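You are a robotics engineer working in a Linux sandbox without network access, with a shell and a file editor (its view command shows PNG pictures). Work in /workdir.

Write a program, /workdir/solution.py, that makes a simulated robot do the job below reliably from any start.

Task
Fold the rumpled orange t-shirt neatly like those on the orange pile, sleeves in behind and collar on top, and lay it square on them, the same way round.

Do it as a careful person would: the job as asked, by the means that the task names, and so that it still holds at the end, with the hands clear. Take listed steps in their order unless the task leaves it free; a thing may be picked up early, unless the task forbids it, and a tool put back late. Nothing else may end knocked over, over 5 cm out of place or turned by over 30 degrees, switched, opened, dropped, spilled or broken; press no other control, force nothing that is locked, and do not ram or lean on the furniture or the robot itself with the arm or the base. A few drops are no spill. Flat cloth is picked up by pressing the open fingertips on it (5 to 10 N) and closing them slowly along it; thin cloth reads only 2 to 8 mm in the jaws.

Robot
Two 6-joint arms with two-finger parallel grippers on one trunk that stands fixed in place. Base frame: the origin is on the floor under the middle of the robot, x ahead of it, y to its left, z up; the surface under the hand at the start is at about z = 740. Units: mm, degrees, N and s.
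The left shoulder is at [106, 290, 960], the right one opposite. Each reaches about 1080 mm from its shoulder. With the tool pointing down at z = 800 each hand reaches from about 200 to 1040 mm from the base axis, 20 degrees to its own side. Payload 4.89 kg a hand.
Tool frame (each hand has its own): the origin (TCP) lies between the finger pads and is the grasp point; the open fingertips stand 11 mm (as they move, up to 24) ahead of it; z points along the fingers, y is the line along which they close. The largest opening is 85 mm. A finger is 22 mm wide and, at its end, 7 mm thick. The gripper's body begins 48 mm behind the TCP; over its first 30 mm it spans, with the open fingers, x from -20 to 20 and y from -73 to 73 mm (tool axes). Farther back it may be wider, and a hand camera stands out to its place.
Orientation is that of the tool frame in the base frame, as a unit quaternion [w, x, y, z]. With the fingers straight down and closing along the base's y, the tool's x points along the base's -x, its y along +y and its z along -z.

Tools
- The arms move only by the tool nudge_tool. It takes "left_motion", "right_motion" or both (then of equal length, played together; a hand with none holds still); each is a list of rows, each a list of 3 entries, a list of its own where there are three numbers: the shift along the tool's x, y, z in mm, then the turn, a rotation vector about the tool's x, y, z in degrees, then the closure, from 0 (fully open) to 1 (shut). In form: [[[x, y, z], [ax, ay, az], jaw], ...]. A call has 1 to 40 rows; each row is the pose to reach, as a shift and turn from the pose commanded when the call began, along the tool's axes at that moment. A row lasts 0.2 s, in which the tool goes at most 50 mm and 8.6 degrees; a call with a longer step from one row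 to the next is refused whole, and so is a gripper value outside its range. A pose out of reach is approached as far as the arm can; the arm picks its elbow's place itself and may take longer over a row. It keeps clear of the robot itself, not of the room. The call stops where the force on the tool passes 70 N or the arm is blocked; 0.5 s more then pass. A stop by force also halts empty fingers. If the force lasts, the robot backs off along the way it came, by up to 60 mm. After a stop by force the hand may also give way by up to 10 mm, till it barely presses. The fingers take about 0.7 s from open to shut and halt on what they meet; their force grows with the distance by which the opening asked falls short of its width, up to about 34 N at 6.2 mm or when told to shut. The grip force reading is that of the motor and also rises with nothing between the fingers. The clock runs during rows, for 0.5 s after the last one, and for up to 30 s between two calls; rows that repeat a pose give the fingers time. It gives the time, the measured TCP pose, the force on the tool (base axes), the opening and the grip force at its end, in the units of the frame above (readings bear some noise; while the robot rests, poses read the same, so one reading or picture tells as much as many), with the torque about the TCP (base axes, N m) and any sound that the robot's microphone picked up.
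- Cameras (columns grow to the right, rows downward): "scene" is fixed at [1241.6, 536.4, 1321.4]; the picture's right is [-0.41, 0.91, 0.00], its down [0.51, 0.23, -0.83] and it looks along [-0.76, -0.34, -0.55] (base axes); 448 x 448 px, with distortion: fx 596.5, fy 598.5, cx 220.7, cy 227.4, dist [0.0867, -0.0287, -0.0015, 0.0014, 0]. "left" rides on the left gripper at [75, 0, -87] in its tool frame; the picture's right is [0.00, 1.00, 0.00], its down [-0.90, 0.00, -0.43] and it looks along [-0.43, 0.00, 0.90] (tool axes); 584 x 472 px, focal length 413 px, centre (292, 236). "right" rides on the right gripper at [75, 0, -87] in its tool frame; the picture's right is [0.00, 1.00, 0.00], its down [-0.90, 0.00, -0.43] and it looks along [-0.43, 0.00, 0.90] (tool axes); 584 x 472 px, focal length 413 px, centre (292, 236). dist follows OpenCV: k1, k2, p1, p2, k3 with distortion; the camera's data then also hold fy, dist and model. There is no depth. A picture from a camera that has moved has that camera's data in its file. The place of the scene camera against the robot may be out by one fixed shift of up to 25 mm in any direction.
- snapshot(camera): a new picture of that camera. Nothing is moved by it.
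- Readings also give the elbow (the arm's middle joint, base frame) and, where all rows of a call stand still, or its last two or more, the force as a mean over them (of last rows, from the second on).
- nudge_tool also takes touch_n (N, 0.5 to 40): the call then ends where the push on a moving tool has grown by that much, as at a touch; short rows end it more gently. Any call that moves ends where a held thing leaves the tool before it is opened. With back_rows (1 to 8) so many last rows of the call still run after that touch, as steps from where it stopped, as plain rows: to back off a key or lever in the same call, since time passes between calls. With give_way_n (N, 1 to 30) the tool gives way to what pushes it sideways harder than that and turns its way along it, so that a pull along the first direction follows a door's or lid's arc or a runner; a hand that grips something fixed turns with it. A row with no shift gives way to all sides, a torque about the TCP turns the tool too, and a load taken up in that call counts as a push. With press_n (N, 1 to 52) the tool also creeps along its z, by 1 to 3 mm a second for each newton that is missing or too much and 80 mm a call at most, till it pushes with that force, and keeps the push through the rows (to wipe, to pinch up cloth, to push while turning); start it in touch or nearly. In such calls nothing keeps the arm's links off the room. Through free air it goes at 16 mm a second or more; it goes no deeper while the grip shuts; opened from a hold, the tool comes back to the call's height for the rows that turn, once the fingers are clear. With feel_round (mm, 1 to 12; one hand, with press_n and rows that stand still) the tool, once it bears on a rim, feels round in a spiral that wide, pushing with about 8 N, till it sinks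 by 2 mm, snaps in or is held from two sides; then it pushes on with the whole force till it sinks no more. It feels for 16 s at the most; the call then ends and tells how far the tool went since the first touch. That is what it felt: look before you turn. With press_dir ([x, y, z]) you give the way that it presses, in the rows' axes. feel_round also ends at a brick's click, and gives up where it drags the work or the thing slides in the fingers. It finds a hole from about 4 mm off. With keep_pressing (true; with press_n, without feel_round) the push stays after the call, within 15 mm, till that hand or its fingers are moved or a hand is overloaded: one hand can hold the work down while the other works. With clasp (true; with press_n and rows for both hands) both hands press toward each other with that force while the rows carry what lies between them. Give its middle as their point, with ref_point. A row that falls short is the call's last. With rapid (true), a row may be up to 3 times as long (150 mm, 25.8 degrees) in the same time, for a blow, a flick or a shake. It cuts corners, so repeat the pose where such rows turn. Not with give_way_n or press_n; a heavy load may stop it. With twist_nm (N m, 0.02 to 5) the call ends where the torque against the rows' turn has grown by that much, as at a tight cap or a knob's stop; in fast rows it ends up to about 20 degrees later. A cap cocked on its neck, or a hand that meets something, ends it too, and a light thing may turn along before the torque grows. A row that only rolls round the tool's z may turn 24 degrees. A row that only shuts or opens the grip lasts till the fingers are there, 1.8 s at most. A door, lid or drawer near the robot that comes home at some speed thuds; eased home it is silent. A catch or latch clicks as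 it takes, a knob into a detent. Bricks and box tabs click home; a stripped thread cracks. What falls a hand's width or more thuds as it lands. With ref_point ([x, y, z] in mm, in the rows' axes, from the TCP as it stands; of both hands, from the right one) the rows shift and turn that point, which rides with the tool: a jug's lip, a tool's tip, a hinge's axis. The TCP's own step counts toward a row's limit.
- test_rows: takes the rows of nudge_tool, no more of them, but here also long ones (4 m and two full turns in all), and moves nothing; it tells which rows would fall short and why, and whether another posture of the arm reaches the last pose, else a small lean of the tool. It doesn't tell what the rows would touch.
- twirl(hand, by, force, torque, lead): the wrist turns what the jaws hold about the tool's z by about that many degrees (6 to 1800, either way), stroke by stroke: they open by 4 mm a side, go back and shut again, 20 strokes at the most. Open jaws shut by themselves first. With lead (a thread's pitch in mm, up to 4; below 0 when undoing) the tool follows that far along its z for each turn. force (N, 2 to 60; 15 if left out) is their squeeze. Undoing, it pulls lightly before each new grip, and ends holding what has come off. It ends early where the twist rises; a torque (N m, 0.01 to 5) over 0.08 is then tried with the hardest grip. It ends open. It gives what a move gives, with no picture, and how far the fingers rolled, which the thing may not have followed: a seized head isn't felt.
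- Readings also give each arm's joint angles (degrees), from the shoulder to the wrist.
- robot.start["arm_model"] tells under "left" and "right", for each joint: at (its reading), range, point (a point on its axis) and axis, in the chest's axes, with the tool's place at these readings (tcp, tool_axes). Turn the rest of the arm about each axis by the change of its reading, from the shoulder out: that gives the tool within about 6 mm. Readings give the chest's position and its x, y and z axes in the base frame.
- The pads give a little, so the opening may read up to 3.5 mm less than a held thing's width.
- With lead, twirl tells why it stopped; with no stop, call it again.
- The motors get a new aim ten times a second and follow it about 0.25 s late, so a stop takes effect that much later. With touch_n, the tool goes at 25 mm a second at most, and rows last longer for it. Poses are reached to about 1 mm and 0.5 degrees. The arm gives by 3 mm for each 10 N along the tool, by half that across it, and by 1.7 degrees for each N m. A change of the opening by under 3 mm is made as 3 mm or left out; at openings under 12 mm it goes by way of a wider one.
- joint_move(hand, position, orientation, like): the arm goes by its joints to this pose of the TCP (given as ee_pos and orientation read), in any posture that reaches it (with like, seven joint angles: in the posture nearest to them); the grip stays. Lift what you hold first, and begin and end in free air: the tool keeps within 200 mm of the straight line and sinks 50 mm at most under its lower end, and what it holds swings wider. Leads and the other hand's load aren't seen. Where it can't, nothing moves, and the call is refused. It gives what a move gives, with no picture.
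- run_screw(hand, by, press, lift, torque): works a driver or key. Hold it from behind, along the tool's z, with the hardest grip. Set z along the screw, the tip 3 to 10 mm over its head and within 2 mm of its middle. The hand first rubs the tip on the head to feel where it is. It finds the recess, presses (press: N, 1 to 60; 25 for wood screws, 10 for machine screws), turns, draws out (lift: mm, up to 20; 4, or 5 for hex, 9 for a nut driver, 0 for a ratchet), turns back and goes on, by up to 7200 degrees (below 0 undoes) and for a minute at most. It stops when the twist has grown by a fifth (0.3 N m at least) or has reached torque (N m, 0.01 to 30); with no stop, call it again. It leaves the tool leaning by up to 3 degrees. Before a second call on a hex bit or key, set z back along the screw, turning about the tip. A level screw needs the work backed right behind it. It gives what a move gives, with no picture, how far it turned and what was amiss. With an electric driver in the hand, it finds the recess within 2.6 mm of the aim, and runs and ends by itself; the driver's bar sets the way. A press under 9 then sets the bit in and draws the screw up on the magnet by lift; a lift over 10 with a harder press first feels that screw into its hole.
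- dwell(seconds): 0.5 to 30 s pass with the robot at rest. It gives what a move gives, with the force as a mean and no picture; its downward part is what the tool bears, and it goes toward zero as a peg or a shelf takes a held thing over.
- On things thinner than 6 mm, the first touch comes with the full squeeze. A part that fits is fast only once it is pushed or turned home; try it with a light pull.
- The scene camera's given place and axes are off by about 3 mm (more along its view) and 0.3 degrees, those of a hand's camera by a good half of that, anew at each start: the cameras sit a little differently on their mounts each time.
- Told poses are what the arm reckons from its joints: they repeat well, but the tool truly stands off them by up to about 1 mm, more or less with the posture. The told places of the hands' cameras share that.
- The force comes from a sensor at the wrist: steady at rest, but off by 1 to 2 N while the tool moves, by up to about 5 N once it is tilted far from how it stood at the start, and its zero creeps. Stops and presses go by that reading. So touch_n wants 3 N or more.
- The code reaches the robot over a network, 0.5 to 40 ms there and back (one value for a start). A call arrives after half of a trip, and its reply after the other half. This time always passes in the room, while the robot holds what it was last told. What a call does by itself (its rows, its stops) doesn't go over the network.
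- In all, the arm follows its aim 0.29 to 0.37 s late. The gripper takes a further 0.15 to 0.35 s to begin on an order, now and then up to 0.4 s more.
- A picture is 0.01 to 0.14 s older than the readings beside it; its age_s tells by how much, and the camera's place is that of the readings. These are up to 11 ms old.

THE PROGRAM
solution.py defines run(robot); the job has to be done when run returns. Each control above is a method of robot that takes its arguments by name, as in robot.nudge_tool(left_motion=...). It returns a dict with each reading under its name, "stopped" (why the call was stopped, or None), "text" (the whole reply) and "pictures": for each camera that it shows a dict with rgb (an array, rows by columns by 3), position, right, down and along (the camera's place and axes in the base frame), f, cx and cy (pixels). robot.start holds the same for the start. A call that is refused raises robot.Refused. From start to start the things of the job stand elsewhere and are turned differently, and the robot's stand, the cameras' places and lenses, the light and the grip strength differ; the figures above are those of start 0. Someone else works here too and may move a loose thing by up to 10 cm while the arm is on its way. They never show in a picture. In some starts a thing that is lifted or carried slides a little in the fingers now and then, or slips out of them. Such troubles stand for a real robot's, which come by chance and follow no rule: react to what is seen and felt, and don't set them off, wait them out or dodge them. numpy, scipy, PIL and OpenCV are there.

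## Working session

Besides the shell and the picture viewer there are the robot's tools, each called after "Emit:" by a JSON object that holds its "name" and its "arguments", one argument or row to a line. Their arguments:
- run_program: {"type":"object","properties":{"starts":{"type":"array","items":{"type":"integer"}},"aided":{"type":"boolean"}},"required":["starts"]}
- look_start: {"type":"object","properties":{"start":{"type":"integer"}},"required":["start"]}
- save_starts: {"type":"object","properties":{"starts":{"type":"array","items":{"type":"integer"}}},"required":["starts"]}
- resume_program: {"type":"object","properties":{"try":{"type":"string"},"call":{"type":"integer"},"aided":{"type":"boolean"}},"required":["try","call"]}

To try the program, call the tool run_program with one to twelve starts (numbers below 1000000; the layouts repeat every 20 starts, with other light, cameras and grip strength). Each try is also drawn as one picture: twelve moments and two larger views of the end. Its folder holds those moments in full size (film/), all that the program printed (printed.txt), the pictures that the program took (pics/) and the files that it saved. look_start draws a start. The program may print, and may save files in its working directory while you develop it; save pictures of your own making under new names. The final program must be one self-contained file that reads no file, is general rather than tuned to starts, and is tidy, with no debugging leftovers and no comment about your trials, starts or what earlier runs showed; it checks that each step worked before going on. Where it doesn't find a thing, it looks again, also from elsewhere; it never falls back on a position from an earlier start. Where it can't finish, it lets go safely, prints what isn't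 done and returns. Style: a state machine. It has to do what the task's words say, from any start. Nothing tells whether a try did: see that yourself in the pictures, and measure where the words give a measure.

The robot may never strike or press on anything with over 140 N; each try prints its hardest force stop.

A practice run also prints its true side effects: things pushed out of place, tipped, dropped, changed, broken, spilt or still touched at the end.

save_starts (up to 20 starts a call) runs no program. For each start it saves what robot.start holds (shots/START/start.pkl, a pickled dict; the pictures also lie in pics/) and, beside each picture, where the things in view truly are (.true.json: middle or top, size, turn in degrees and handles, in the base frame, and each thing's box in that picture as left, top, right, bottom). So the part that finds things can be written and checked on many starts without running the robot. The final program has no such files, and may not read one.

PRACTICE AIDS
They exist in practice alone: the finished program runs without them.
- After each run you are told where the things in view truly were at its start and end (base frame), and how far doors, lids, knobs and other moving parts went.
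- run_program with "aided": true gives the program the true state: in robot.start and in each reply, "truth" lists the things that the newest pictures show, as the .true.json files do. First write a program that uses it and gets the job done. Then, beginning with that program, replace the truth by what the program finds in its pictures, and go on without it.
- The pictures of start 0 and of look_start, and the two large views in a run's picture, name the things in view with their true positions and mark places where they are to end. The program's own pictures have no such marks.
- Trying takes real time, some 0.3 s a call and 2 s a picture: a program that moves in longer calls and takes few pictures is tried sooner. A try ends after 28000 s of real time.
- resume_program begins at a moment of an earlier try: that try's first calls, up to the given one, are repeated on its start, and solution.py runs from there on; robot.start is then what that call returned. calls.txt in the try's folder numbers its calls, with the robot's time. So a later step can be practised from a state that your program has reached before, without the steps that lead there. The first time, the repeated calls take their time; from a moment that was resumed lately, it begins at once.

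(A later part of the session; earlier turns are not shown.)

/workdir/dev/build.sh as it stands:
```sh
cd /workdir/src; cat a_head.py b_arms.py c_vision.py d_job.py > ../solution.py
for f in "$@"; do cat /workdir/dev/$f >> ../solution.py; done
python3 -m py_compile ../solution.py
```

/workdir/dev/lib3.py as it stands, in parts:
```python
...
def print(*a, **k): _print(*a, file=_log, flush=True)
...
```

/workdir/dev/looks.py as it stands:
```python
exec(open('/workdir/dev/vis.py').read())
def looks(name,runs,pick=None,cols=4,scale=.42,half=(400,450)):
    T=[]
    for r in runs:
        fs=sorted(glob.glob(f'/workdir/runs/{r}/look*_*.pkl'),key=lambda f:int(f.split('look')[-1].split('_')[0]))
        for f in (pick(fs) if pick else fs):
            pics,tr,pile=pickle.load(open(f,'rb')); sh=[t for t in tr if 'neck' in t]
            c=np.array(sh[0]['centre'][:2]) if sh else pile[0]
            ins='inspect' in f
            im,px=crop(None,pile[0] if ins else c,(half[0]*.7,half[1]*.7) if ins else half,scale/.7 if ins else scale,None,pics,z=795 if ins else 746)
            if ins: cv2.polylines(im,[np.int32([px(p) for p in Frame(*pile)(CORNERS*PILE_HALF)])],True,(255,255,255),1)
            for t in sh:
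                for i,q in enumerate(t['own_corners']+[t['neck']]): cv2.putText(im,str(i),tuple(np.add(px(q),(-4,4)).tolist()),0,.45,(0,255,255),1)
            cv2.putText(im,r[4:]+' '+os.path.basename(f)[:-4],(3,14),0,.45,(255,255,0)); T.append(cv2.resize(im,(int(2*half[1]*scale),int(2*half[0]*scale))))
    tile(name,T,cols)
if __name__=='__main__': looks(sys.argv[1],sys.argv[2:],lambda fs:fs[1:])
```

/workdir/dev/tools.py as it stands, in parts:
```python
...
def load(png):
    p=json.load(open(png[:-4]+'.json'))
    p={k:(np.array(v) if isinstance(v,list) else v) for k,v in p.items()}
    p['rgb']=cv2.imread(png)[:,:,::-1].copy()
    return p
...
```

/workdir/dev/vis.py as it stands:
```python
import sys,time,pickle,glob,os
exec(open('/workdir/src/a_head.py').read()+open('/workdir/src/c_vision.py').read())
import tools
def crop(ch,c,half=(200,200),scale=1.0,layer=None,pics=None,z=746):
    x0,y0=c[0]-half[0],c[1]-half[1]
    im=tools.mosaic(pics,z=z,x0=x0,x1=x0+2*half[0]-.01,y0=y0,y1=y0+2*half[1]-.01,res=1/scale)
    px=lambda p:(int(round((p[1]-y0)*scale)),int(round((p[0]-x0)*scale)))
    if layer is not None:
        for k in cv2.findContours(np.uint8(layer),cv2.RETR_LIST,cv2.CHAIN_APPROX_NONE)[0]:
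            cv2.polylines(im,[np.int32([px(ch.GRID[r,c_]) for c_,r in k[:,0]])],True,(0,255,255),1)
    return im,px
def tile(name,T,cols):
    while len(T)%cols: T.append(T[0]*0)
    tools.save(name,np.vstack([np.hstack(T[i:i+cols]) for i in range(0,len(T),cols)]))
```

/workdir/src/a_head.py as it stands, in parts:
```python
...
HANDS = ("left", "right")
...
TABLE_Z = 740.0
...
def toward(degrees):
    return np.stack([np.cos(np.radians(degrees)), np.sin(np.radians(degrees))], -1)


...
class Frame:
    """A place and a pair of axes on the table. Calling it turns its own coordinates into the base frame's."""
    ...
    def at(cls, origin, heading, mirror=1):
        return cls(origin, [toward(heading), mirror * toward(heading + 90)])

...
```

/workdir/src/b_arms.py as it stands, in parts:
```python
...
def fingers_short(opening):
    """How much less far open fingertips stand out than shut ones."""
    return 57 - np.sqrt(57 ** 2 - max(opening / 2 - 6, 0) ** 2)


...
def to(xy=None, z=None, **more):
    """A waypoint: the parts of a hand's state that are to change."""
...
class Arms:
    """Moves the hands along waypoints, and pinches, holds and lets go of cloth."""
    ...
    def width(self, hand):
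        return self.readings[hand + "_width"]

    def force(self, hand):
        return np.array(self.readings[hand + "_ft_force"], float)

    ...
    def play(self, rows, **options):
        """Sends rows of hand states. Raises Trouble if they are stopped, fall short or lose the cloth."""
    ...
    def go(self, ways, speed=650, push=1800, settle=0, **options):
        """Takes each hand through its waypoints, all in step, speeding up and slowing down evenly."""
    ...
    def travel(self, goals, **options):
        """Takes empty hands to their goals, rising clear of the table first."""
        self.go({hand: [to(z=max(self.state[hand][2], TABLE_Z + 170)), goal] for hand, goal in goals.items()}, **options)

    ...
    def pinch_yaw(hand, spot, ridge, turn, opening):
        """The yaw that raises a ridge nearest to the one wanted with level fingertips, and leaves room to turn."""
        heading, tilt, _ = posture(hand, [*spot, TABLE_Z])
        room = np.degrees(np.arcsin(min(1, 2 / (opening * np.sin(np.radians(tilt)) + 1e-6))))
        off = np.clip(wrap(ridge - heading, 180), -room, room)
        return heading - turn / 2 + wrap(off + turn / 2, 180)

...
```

View /workdir/pics/l19.png

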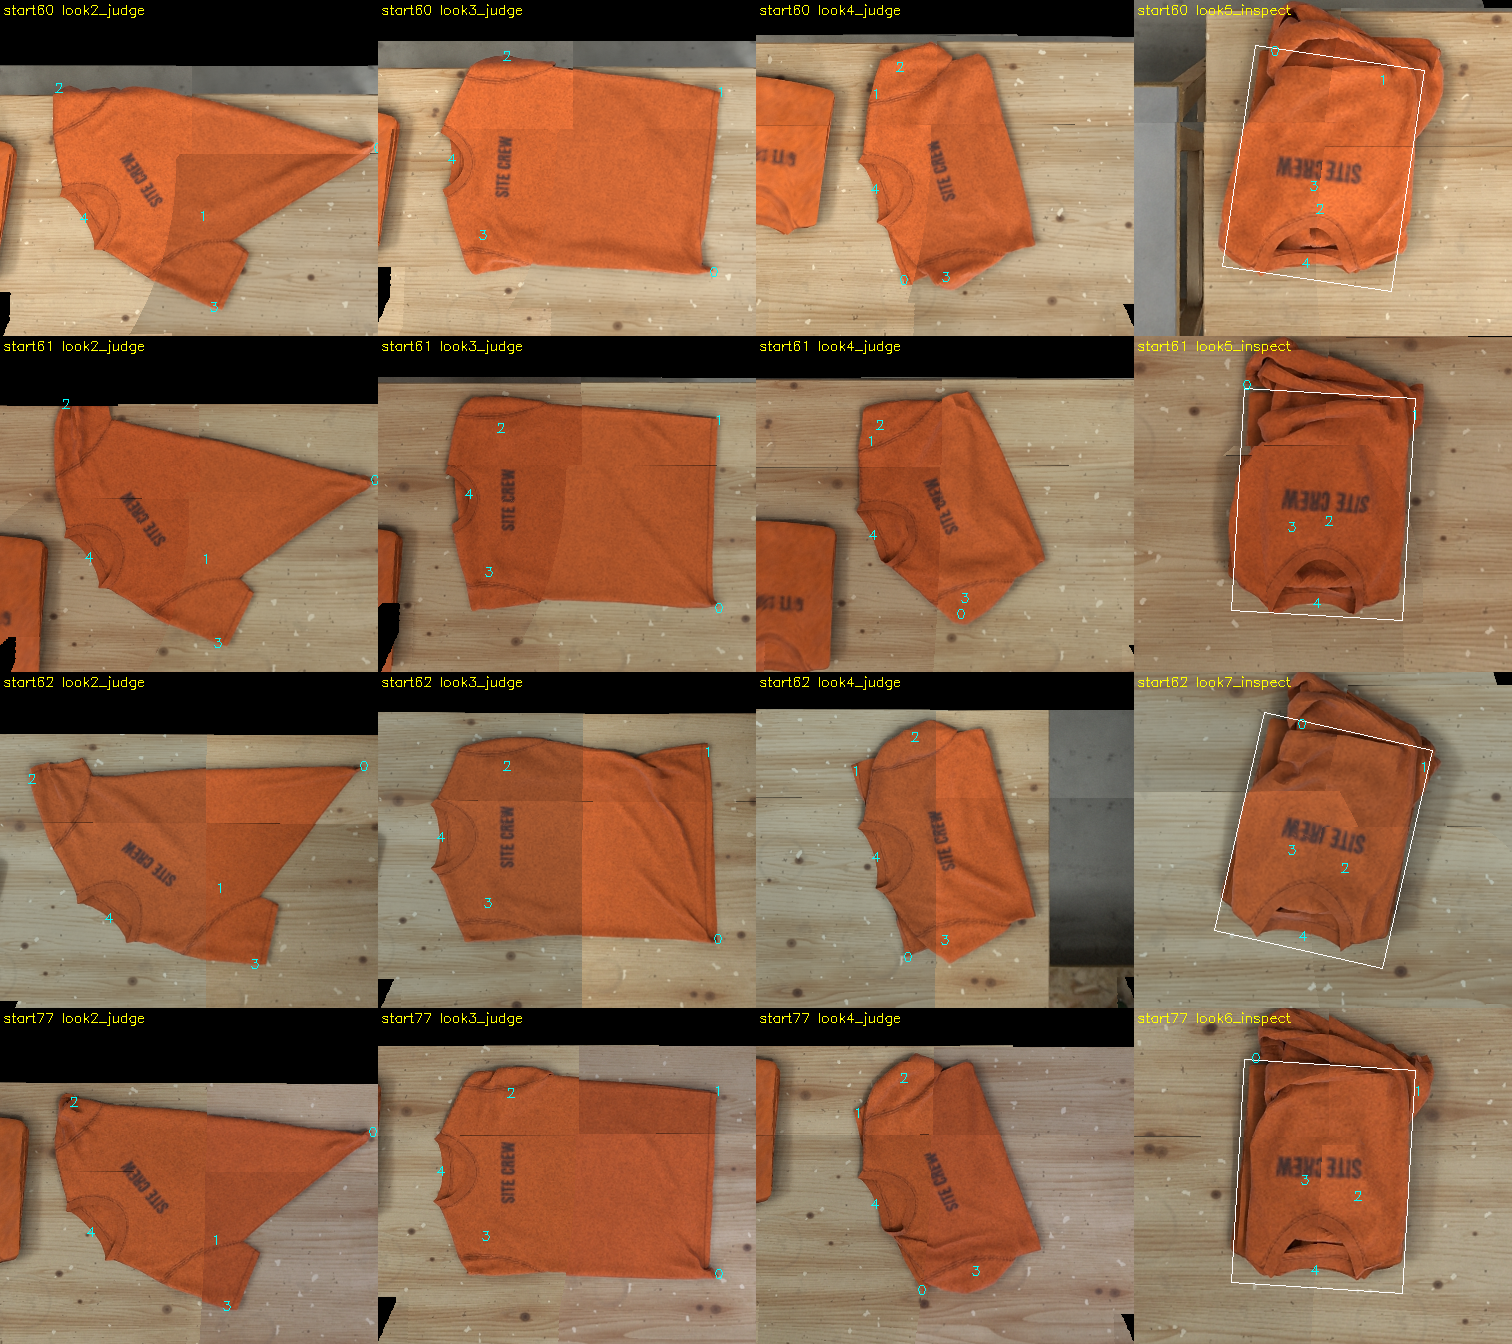

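```bash
cd /workdir; for k in 18 13 10 19; do echo == $k; tail -16 runs/015_start$k/log.txt | cut -c1-190 | grep -vE "survey|released"; done; ls runs/015_start6/pics | grep png | tr '\n' ' '; ls runs/015_start18/pics | grep png | tr '\n' ' '
```

```text
== 18
   truth [678, -184, 1009] [[876, -54, 861], [446, -208, 875], [428, -265, 929], [892, -81, 938]] [676, -168, 824] 0.13 1183.0
#47 [83.3s 1386r] half laid  l:[738, 250, 752, 20, 0, 0] F[-0.5, -1.7, 2.5] w2.4 r:[338, 105, 752, 20, 0, 0] F[0.2, -0.7, 1.3] w3.1
   truth [598, 37, 747] [[871, -15, 750], [418, -139, 741], [375, -109, 741], [858, 53, 746]] [666, -139, 742] 0.52 772.0
neck from fold 351.14638337311067 hem [np.float64(305.0), np.float64(266.0)]
#58 [92.8s 1460r] down  l:[684, 225, 741, -70, 0, 0] F[-2.2, -0.5, 12.8] w36.7 r:[784, -51, 741, -70, 0, 0] F[-2.2, -1.1, 11.3] w36.4
#59 [95.9s 1537r] pinch  l:[683, 225, 744, -70, 0, 0] F[-1.2, -1.9, 7.7] w2.7 r:[784, -53, 744, -70, 0, 0] F[-1.2, 0.9, 7.7] w4.4
bar 301 110
#60 [100.8s 1687r] A hang  l:[498, -328, 1319, -15, 0, -10] F[0.4, -0.6, -1.8] w2.4 r:[788, -406, 1319, -15, 0, 20] F[-1.3, 0.0, -0.8] w4.4
   truth [637, -369, 1130] [[781, -393, 1230], [725, -337, 940], [691, -408, 838], [703, -346, 1121]] [821, -427, 1194] 0.1 1331.0
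#62 [103.9s 1758r] B laid  l:[446, -521, 1065, -15, 0, -20] F[-0.7, 0.1, -1.4] w2.4 r:[736, -599, 1065, -15, 0, 10] F[0.5, 0.6, -1.0] w4.4
   truth [592, -532, 900] [[727, -586, 976], [695, -458, 816], [691, -403, 781], [655, -545, 867]] [773, -609, 938] 0.16 1077.0
#64 [106.8s 1835r] A laid  l:[515, -265, 793, -15, 0, 0] F[-0.3, -2.4, 1.9] w2.4 r:[805, -343, 793, -15, 0, 0] F[0.6, -0.5, 0.8] w4.4
   truth [620, -430, 795] [[772, -418, 781], [698, -451, 799], [691, -403, 780], [676, -480, 798]] [813, -474, 781] 0.29 829.0
== 13
#3 [4.5s 26r] down  l:[511, 4, 741, -38, 0, 0] F[-0.8, 1.1, 5.7] w28.1 r:[450, -400, 1080, 0, 0, 0] F[0.0, 0.1, -0.1] w85.2
#4 [12.6s 196r] pinch  l:[512, 3, 743, -38, 0, 0] F[-2.0, -0.9, 6.9] w6.8 r:[450, -400, 1080, 0, 0, 0] F[0.0, 0.1, -0.2] w85.2
#5 [14.0s 219r] hang stopped in row 5 (left hand): the held thing left the tool; the commanded pose is now the measured one l:[499, -6, 1015, -38, 0, 0] F[0.0, 0.5, -0.8] w0.0 r:[450, -400, 
#5 [14.0s 219r] abort stopped in row 5 (left hand): the held thing left the tool; the commanded pose is now the measured one l:[499, -6, 1015, -38, 0, 0] F[0.0, 0.5, -0.8] w0.0 r:[450, -400,
== 10
#10 [21.8s 324r] down  l:[480, 530, 876, -35, 0, 0] F[0.2, -0.8, -0.2] w2.4 r:[493, -121, 740, 0, 0, 0] F[-0.9, 0.3, 11.6] w40.4
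#11 [25.0s 373r] pinch  l:[480, 530, 876, -35, 0, 0] F[0.2, -0.6, -0.1] w2.4 r:[493, -121, 746, 0, 0, 0] F[-0.4, 0.4, 6.8] w4.0
dist 663.7334779643492
#12 [28.1s 414r] lifted  l:[815, 572, 1246, -35, 0, 0] F[0.1, -0.8, -0.5] w2.4 r:[815, -92, 1246, 0, 0, 0] F[-0.5, -0.1, -0.5] w4.0
   d 688 T 0.4
   d 712 T 0.2
   d 736 T 1.2
   d 760 T 1.7
#17 [34.7s 494r] laid  l:[355, 615, 752, -35, 0, 0] F[0.7, -1.5, 0.1] w2.4 r:[355, -135, 752, 0, 0, 0] F[0.8, 1.3, 0.8] w4.0
   truth [511, 178, 745] [[340, 585, 742], [608, 250, 741], [357, -152, 753], [813, 336, 747]] [690, -14, 742] 0.67 767.0
diag at v 320
#25 [42.3s 545r] down  l:[576, 376, 741, 50, 0, 0] F[0.3, 0.0, 2.2] w32.0 r:[379, 142, 741, 50, 0, 0] F[-2.9, -2.5, 13.8] w32.4
#26 [49.5s 712r] pinch  l:[576, 377, 742, 50, 0, 0] F[-1.0, -0.2, 8.4] w0.0 r:[378, 142, 744, 50, 0, 0] F[-2.2, -0.3, 6.6] w2.4
#26 [49.5s 712r] abort  l:[576, 377, 742, 50, 0, 0] F[-1.0, -0.2, 8.4] w0.0 r:[378, 142, 744, 50, 0, 0] F[-2.2, -0.3, 6.6] w2.4
== 19
   truth [560, 275, 745] [[407, 699, 742], [694, 360, 742], [408, -92, 754], [854, 409, 741]] [719, 61, 743] 0.67 769.0
diag at v 300
#27 [47.4s 645r] down  l:[627, 466, 741, 46, 0, 0] F[-0.9, -0.7, 3.8] w32.4 r:[427, 261, 741, 46, 0, 0] F[-1.9, -0.1, 10.4] w31.9
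#28 [50.4s 715r] pinch  l:[627, 466, 743, 46, 0, 0] F[0.9, -1.4, 6.7] w2.4 r:[428, 262, 744, 45, 0, 0] F[0.3, 0.9, 6.6] w1.9
bar 290 46
#29 [53.7s 806r] half hang  l:[908, 41, 1170, 20, 0, 0] F[-0.6, -1.6, -0.2] w2.4 r:[636, -58, 1170, 20, 0, 0] F[0.0, 0.4, -1.0] w1.9
   truth [758, 3, 971] [[875, 129, 864], [661, 76, 867], [598, -14, 838], [950, 78, 936]] [772, -9, 783] 0.15 1178.0
#31 [56.9s 901r] half laid  l:[771, 417, 752, 20, 0, 0] F[0.8, -1.8, 2.4] w2.4 r:[499, 318, 752, 20, 0, 0] F[-0.1, -0.1, -0.1] w1.9
   truth [695, 185, 757] [[858, 188, 742], [618, 119, 741], [586, 30, 741], [908, 229, 741]] [772, 28, 745] 0.4 794.0
neck from fold 375.6923680702452 hem [np.float64(255.0), np.float64(238.0)]
#42 [68.3s 1013r] down  l:[781, 415, 740, -70, 0, 0] F[-1.8, -0.3, 7.7] w43.9 r:[890, 116, 740, -146, 0, 0] F[-2.1, 1.4, 10.8] w43.7
#43 [72.7s 1151r] pinch  l:[780, 415, 742, -70, 0, 0] F[-2.1, -1.0, 7.7] w2.9 r:[890, 116, 744, -146, 0, 0] F[-1.6, 0.9, 9.0] w0.0
#43 [72.7s 1151r] abort  l:[780, 415, 742, -70, 0, 0] F[-2.1, -1.0, 7.7] w2.9 r:[890, 116, 744, -146, 0, 0] F[-1.6, 0.9, 9.0] w0.0
000_left.png 000_right.png 000_scene.png 010_right.png 023_left.png 024_right.png 027_left.png 028_right.png 037_left.png 038_right.png 041_left.png 042_right.png 044_left.png 045_right.png 050_scene.png 055_left.png 056_right.png 058_left.png 059_right.png 062_left.png 063_right.png 068_scene.png 070_scene.png 075_right.png 077_right.png 000_left.png 000_right.png 000_scene.png 010_right.png 030_left.png 031_right.png 034_left.png 035_right.png 044_left.png 045_right.png 048_left.png 049_right.png 051_left.png 052_right.png 057_scene.png 062_left.png 063_right.png 065_left.png 066_right.png 069_left.png 070_right.png 075_scene.png 077_scene.png 082_right.png 084_right.png 
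```

```bash
cd /workdir/dev; python3 - <<'E'
__name__='x'
exec(open('looks.py').read())
T=[]
for r in ('019_start61','019_start62','019_start77'):
    fs=sorted(glob.glob(f'/workdir/runs/{r}/look*_*.pkl'))
    for f,z in ((fs[2],746),(fs[-2],750),(fs[-1],795)):
        pics,tr,pile=pickle.load(open(f,'rb')); sh=[t for t in tr if 'neck' in t][0]
        im,px=crop(None,np.array(sh['neck'][:2])*.8+.2*np.array(sh['centre'][:2]),(110,150),1.6,None,pics,z=z); T.append(im[:352,:480])
tile('necks',T,3)
E
```

```text
(no output)
```

View /workdir/pics/necks.png

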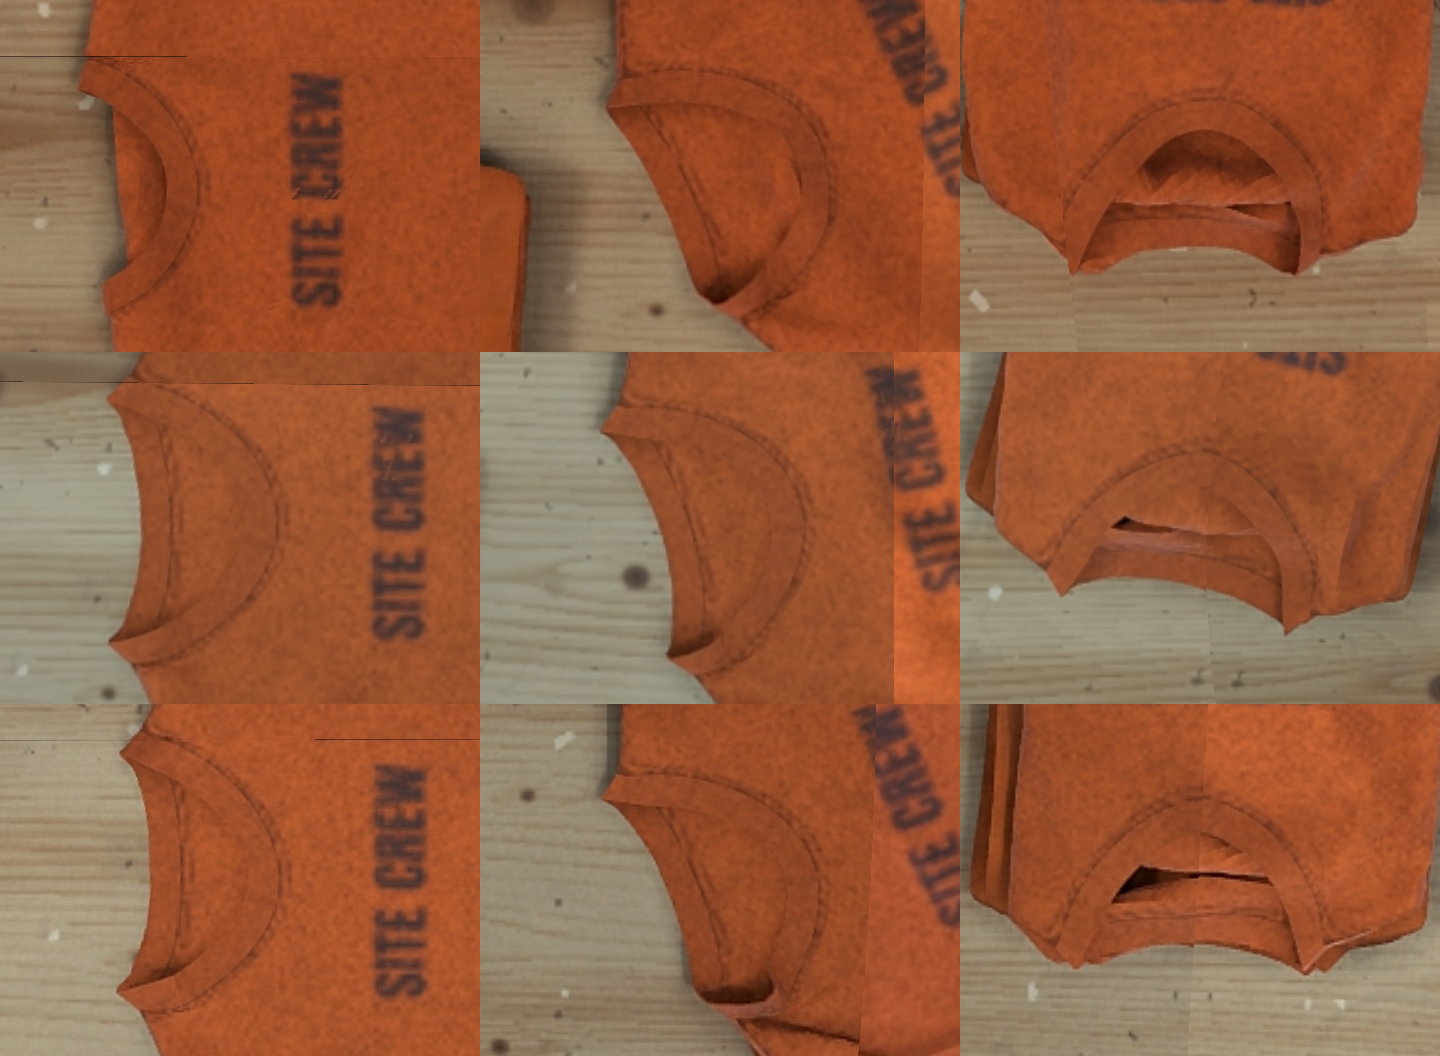

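```bash
cd /workdir/dev; sed -n 78,85p ../runs/019_start77/calls.txt; cat > x1.py <<'E'

def trial(robot, F, spots, opening, n, wig, pre, rows, ridge, dz=3):
    arms = Arms(robot)
    def tr(tag):
        t = [t for t in arms.readings["truth"] if "neck" in t][0]
        print(tag, round(arms.readings["clock"], 1), [(round(arms.state[h][2], 1), arms.width(h), round(arms.force(h)[2], 1)) for h in HANDS], "corner z", [int(c[2] - 740) for c in t["own_corners"]], "mean z", t["centre"][2] - 740)
    arms.travel({h: to(F(s), TABLE_Z + 60, yaw=arms.pinch_yaw(h, F(s), F.heading + ridge, 0, opening), opening=opening) for h, s in spots.items()})
    arms.go({h: [to(z=TABLE_Z + dz - fingers_short(opening))] for h in spots}, speed=200, push=1200); tr("down")
    gaps = opening * np.r_[np.ones(pre), np.linspace(1, 0, rows + 1), 0, 0, 0]
    R = {h: np.tile(arms.state[h], (len(gaps), 1)) for h in spots}
    for S in R.values():
        S[:, 6] = gaps; S[1::2, :2] += wig * toward(S[0, 3])
    arms.play(R, press_n=n); tr("pinch")
    try: arms.go({h: [to(z=TABLE_Z + 170)] for h in spots}, speed=250, settle=2)
    except Trouble as e: print(e)
    tr("lifted")
def run(robot):
    F = Frame((484, 588), Frame.at((0, 0), -69).axes * [[.97], [1]])
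    trial(robot, F, {"left": (U, 146), "right": (U, -146)}, **P)
E
cat > x.sh <<'E'
cd /workdir/dev; echo "$2" > /tmp/par.py; cp /tmp/par.py par.py; bash build.sh $1 par.py
E
bash x.sh x1.py 'U=615; P=dict(opening=36,n=7,wig=1.5,pre=1,rows=8,ridge=0)'
```

```text
78 129.0 s snapshot
79 131.0 s nudge_tool
80 131.0 s snapshot
81 135.4 s nudge_tool
82 137.4 s nudge_tool
83 140.7 s nudge_tool
84 146.2 s nudge_tool
85 149.0 s nudge_tool
```

Emit:
{"name": "resume_program", "arguments": {
  "try": "019_start77",
  "call": 80,
  "aided": true
}}

```text
start 77: the program ran to its end; ended at 140 s after 4 calls; force stops 0; side effects: crew tee is still touched; picture: runs/020_start77/film.png
truly, at the start (base frame, mm): orange t-shirt middle [628.0, -61.0, 781.0], its own corners (two of the hem, then the upper outer ends) [[521.0, 33.0, 742.0], [636.0, -45.0, 741.0], [519.0, -98.0, 743.0], [596.0, 39.0, 741.0]], the middle of its top edge [753.0, -125.0, 749.0], 13% lying open; folded orange t-shirt middle [545.0, -388.0, 769.0], turned -93.0 degrees
truly, at the end (base frame, mm): orange t-shirt middle [660.0, 118.0, 783.0], its own corners (two of the hem, then the upper outer ends) [[923.0, 102.0, 742.0], [491.0, -53.0, 752.0], [469.0, -6.0, 749.0], [855.0, 175.0, 741.0]], the middle of its top edge [709.0, -7.0, 910.0], 40% lying open; folded orange t-shirt middle [547.0, -370.0, 769.0], turned -93.0 degrees
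down 134.5 [(np.float64(741.7), 36.4, np.float64(5.6)), (np.float64(741.7), 36.0, np.float64(6.2))] corner z [2, 2, 1, 1] mean z 8.0
pinch 137.8 [(np.float64(744.4), 3.1, np.float64(6.0)), (np.float64(743.9), 4.4, np.float64(7.2))] corner z [2, 2, 1, 1] mean z 8.0
lifted 140.0 [(np.float64(910.0), 2.7, np.float64(-0.7)), (np.float64(910.0), 4.1, np.float64(0.2))] corner z [2, 12, 9, 1] mean z 43.0
```

```bash
bash /workdir/dev/x.sh x1.py 'U=615; P=dict(opening=36,n=14,wig=1.5,pre=3,rows=8,ridge=0)'
```

```text
(no output)
```

Emit:
{"name": "resume_program", "arguments": {
  "try": "019_start77",
  "call": 80,
  "aided": true
}}

```text
start 77: the program ran to its end; ended at 140 s after 4 calls; force stops 0; side effects: crew tee is still touched; picture: runs/021_start77/film.png
truly, at the start (base frame, mm): orange t-shirt middle [628.0, -61.0, 781.0], its own corners (two of the hem, then the upper outer ends) [[521.0, 33.0, 742.0], [636.0, -45.0, 741.0], [519.0, -98.0, 743.0], [596.0, 39.0, 741.0]], the middle of its top edge [753.0, -125.0, 749.0], 13% lying open; folded orange t-shirt middle [545.0, -388.0, 769.0], turned -93.0 degrees
truly, at the end (base frame, mm): orange t-shirt middle [661.0, 120.0, 782.0], its own corners (two of the hem, then the upper outer ends) [[924.0, 106.0, 742.0], [502.0, -55.0, 743.0], [467.0, -2.0, 750.0], [856.0, 181.0, 741.0]], the middle of its top edge [715.0, -5.0, 887.0], 40% lying open; folded orange t-shirt middle [547.0, -370.0, 769.0], turned -93.0 degrees
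down 134.4 [(np.float64(741.7), 36.4, np.float64(6.3)), (np.float64(741.7), 36.0, np.float64(7.1))] corner z [2, 2, 1, 1] mean z 8.0
pinch 138.1 [(np.float64(744.2), 4.4, np.float64(13.7)), (np.float64(743.3), 4.4, np.float64(14.2))] corner z [2, 2, 1, 1] mean z 8.0
lifted 140.2 [(np.float64(910.0), 3.7, np.float64(-0.1)), (np.float64(910.0), 4.1, np.float64(0.2))] corner z [2, 3, 10, 1] mean z 42.0
```

```bash
bash /workdir/dev/x.sh x1.py 'U=615; P=dict(opening=60,n=8,wig=1.5,pre=3,rows=10,ridge=0)'
```

```text
(no output)
```

Emit:
{"name": "resume_program", "arguments": {
  "try": "019_start77",
  "call": 80,
  "aided": true
}}

```text
start 77: the program ran to its end; ended at 143 s after 4 calls; force stops 0; side effects: crew tee is still touched; picture: runs/022_start77/film.png
truly, at the start (base frame, mm): orange t-shirt middle [628.0, -61.0, 781.0], its own corners (two of the hem, then the upper outer ends) [[521.0, 33.0, 742.0], [636.0, -45.0, 741.0], [519.0, -98.0, 743.0], [596.0, 39.0, 741.0]], the middle of its top edge [753.0, -125.0, 749.0], 13% lying open; folded orange t-shirt middle [545.0, -388.0, 769.0], turned -93.0 degrees
truly, at the end (base frame, mm): orange t-shirt middle [674.0, 94.0, 814.0], its own corners (two of the hem, then the upper outer ends) [[831.0, 58.0, 834.0], [588.0, -39.0, 840.0], [505.0, 0.0, 742.0], [837.0, 126.0, 748.0]], the middle of its top edge [716.0, 4.0, 920.0], 30% lying open; folded orange t-shirt middle [547.0, -370.0, 769.0], turned -93.0 degrees
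down 136.4 [(np.float64(737.7), 60.5, np.float64(4.5)), (np.float64(737.7), 59.5, np.float64(6.6))] corner z [2, 2, 1, 1] mean z 8.0
pinch 140.5 [(np.float64(744.5), 6.8, np.float64(8.4)), (np.float64(744.8), 8.2, np.float64(8.2))] corner z [11, 2, 1, 1] mean z 9.0
lifted 142.6 [(np.float64(910.0), 6.8, np.float64(-0.8)), (np.float64(910.0), 7.1, np.float64(0.2))] corner z [94, 100, 2, 8] mean z 74.0
```

```bash
bash /workdir/dev/x.sh x1.py 'U=615; P=dict(opening=36,n=8,wig=0,pre=2,rows=4,ridge=0,dz=2)'
```

```text
(no output)
```

Emit:
{"name": "resume_program", "arguments": {
  "try": "019_start77",
  "call": 80,
  "aided": true
}}

```text
start 77: the program ran to its end; ended at 145 s after 4 calls; force stops 0; side effects: crew tee is still touched; picture: runs/023_start77/film.png
truly, at the start (base frame, mm): orange t-shirt middle [628.0, -61.0, 781.0], its own corners (two of the hem, then the upper outer ends) [[521.0, 33.0, 742.0], [636.0, -45.0, 741.0], [519.0, -98.0, 743.0], [596.0, 39.0, 741.0]], the middle of its top edge [753.0, -125.0, 749.0], 13% lying open; folded orange t-shirt middle [545.0, -388.0, 769.0], turned -93.0 degrees
truly, at the end (base frame, mm): orange t-shirt middle [663.0, 119.0, 779.0], its own corners (two of the hem, then the upper outer ends) [[923.0, 104.0, 742.0], [496.0, -57.0, 753.0], [466.0, -16.0, 747.0], [855.0, 178.0, 742.0]], the middle of its top edge [718.0, -11.0, 899.0], 41% lying open; folded orange t-shirt middle [547.0, -370.0, 769.0], turned -93.0 degrees
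down 134.7 [(np.float64(740.7), 36.4, np.float64(6.5)), (np.float64(740.7), 36.0, np.float64(7.0))] corner z [2, 2, 1, 1] mean z 8.0
pinch 143.0 [(np.float64(744.3), 2.4, np.float64(8.3)), (np.float64(743.6), 2.0, np.float64(7.7))] corner z [2, 2, 1, 1] mean z 8.0
lifted 145.1 [(np.float64(910.0), 2.4, np.float64(-0.1)), (np.float64(910.0), 2.0, np.float64(0.1))] corner z [2, 13, 7, 2] mean z 39.0
```

```bash
cd /workdir; ls; ls dev src runs | head -100; wc -l src/*
```

```text
__pycache__
dev
pics
runs
shots
solution.py
src
start0
dev:
all.sh
arm.py
build.sh
e1.py
e2.py
e3.py
e4.py
e5.py
e6.py
e7.py
e8.py
e9.py
hook.py
hooktest.py
kin.py
lib0.py
lib1.py
lib2.py
lib3.py
looks.py
mock.py
par.py
t1.py
t2.py
t3.py
t4.py
t5.py
t6.py
t7.py
t8.py
t9.py
tools.py
vis.py
world.py
x.sh
x1.py

runs:
002_start1
003_start0
004_start0
004_start1
004_start11
004_start14
004_start15
004_start16
004_start18
004_start19
004_start2
004_start4
004_start6
004_start9
005_start1
006_start1
006_start10
006_start13
006_start17
006_start19
006_start6
007_start10
007_start13
007_start17
007_start18
007_start19
007_start6
008_start13
009_start17
010_start17
011_start10
011_start13
011_start17
011_start18
011_start19
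011_start6
012_start10
012_start13
012_start17
012_start18
012_start19
012_start6
013_start13
013_start14
013_start16
013_start2
014_start13
014_start17
014_start18
014_start6
015_start10
015_start13
015_start17
015_start18
015_start19
015_start6
016_start12
016_start13
016_start17
016_start19
016_start5
   83 src/a_head.py
  353 src/b_arms.py
  224 src/c_vision.py
  427 src/d_job.py
 1087 total
```

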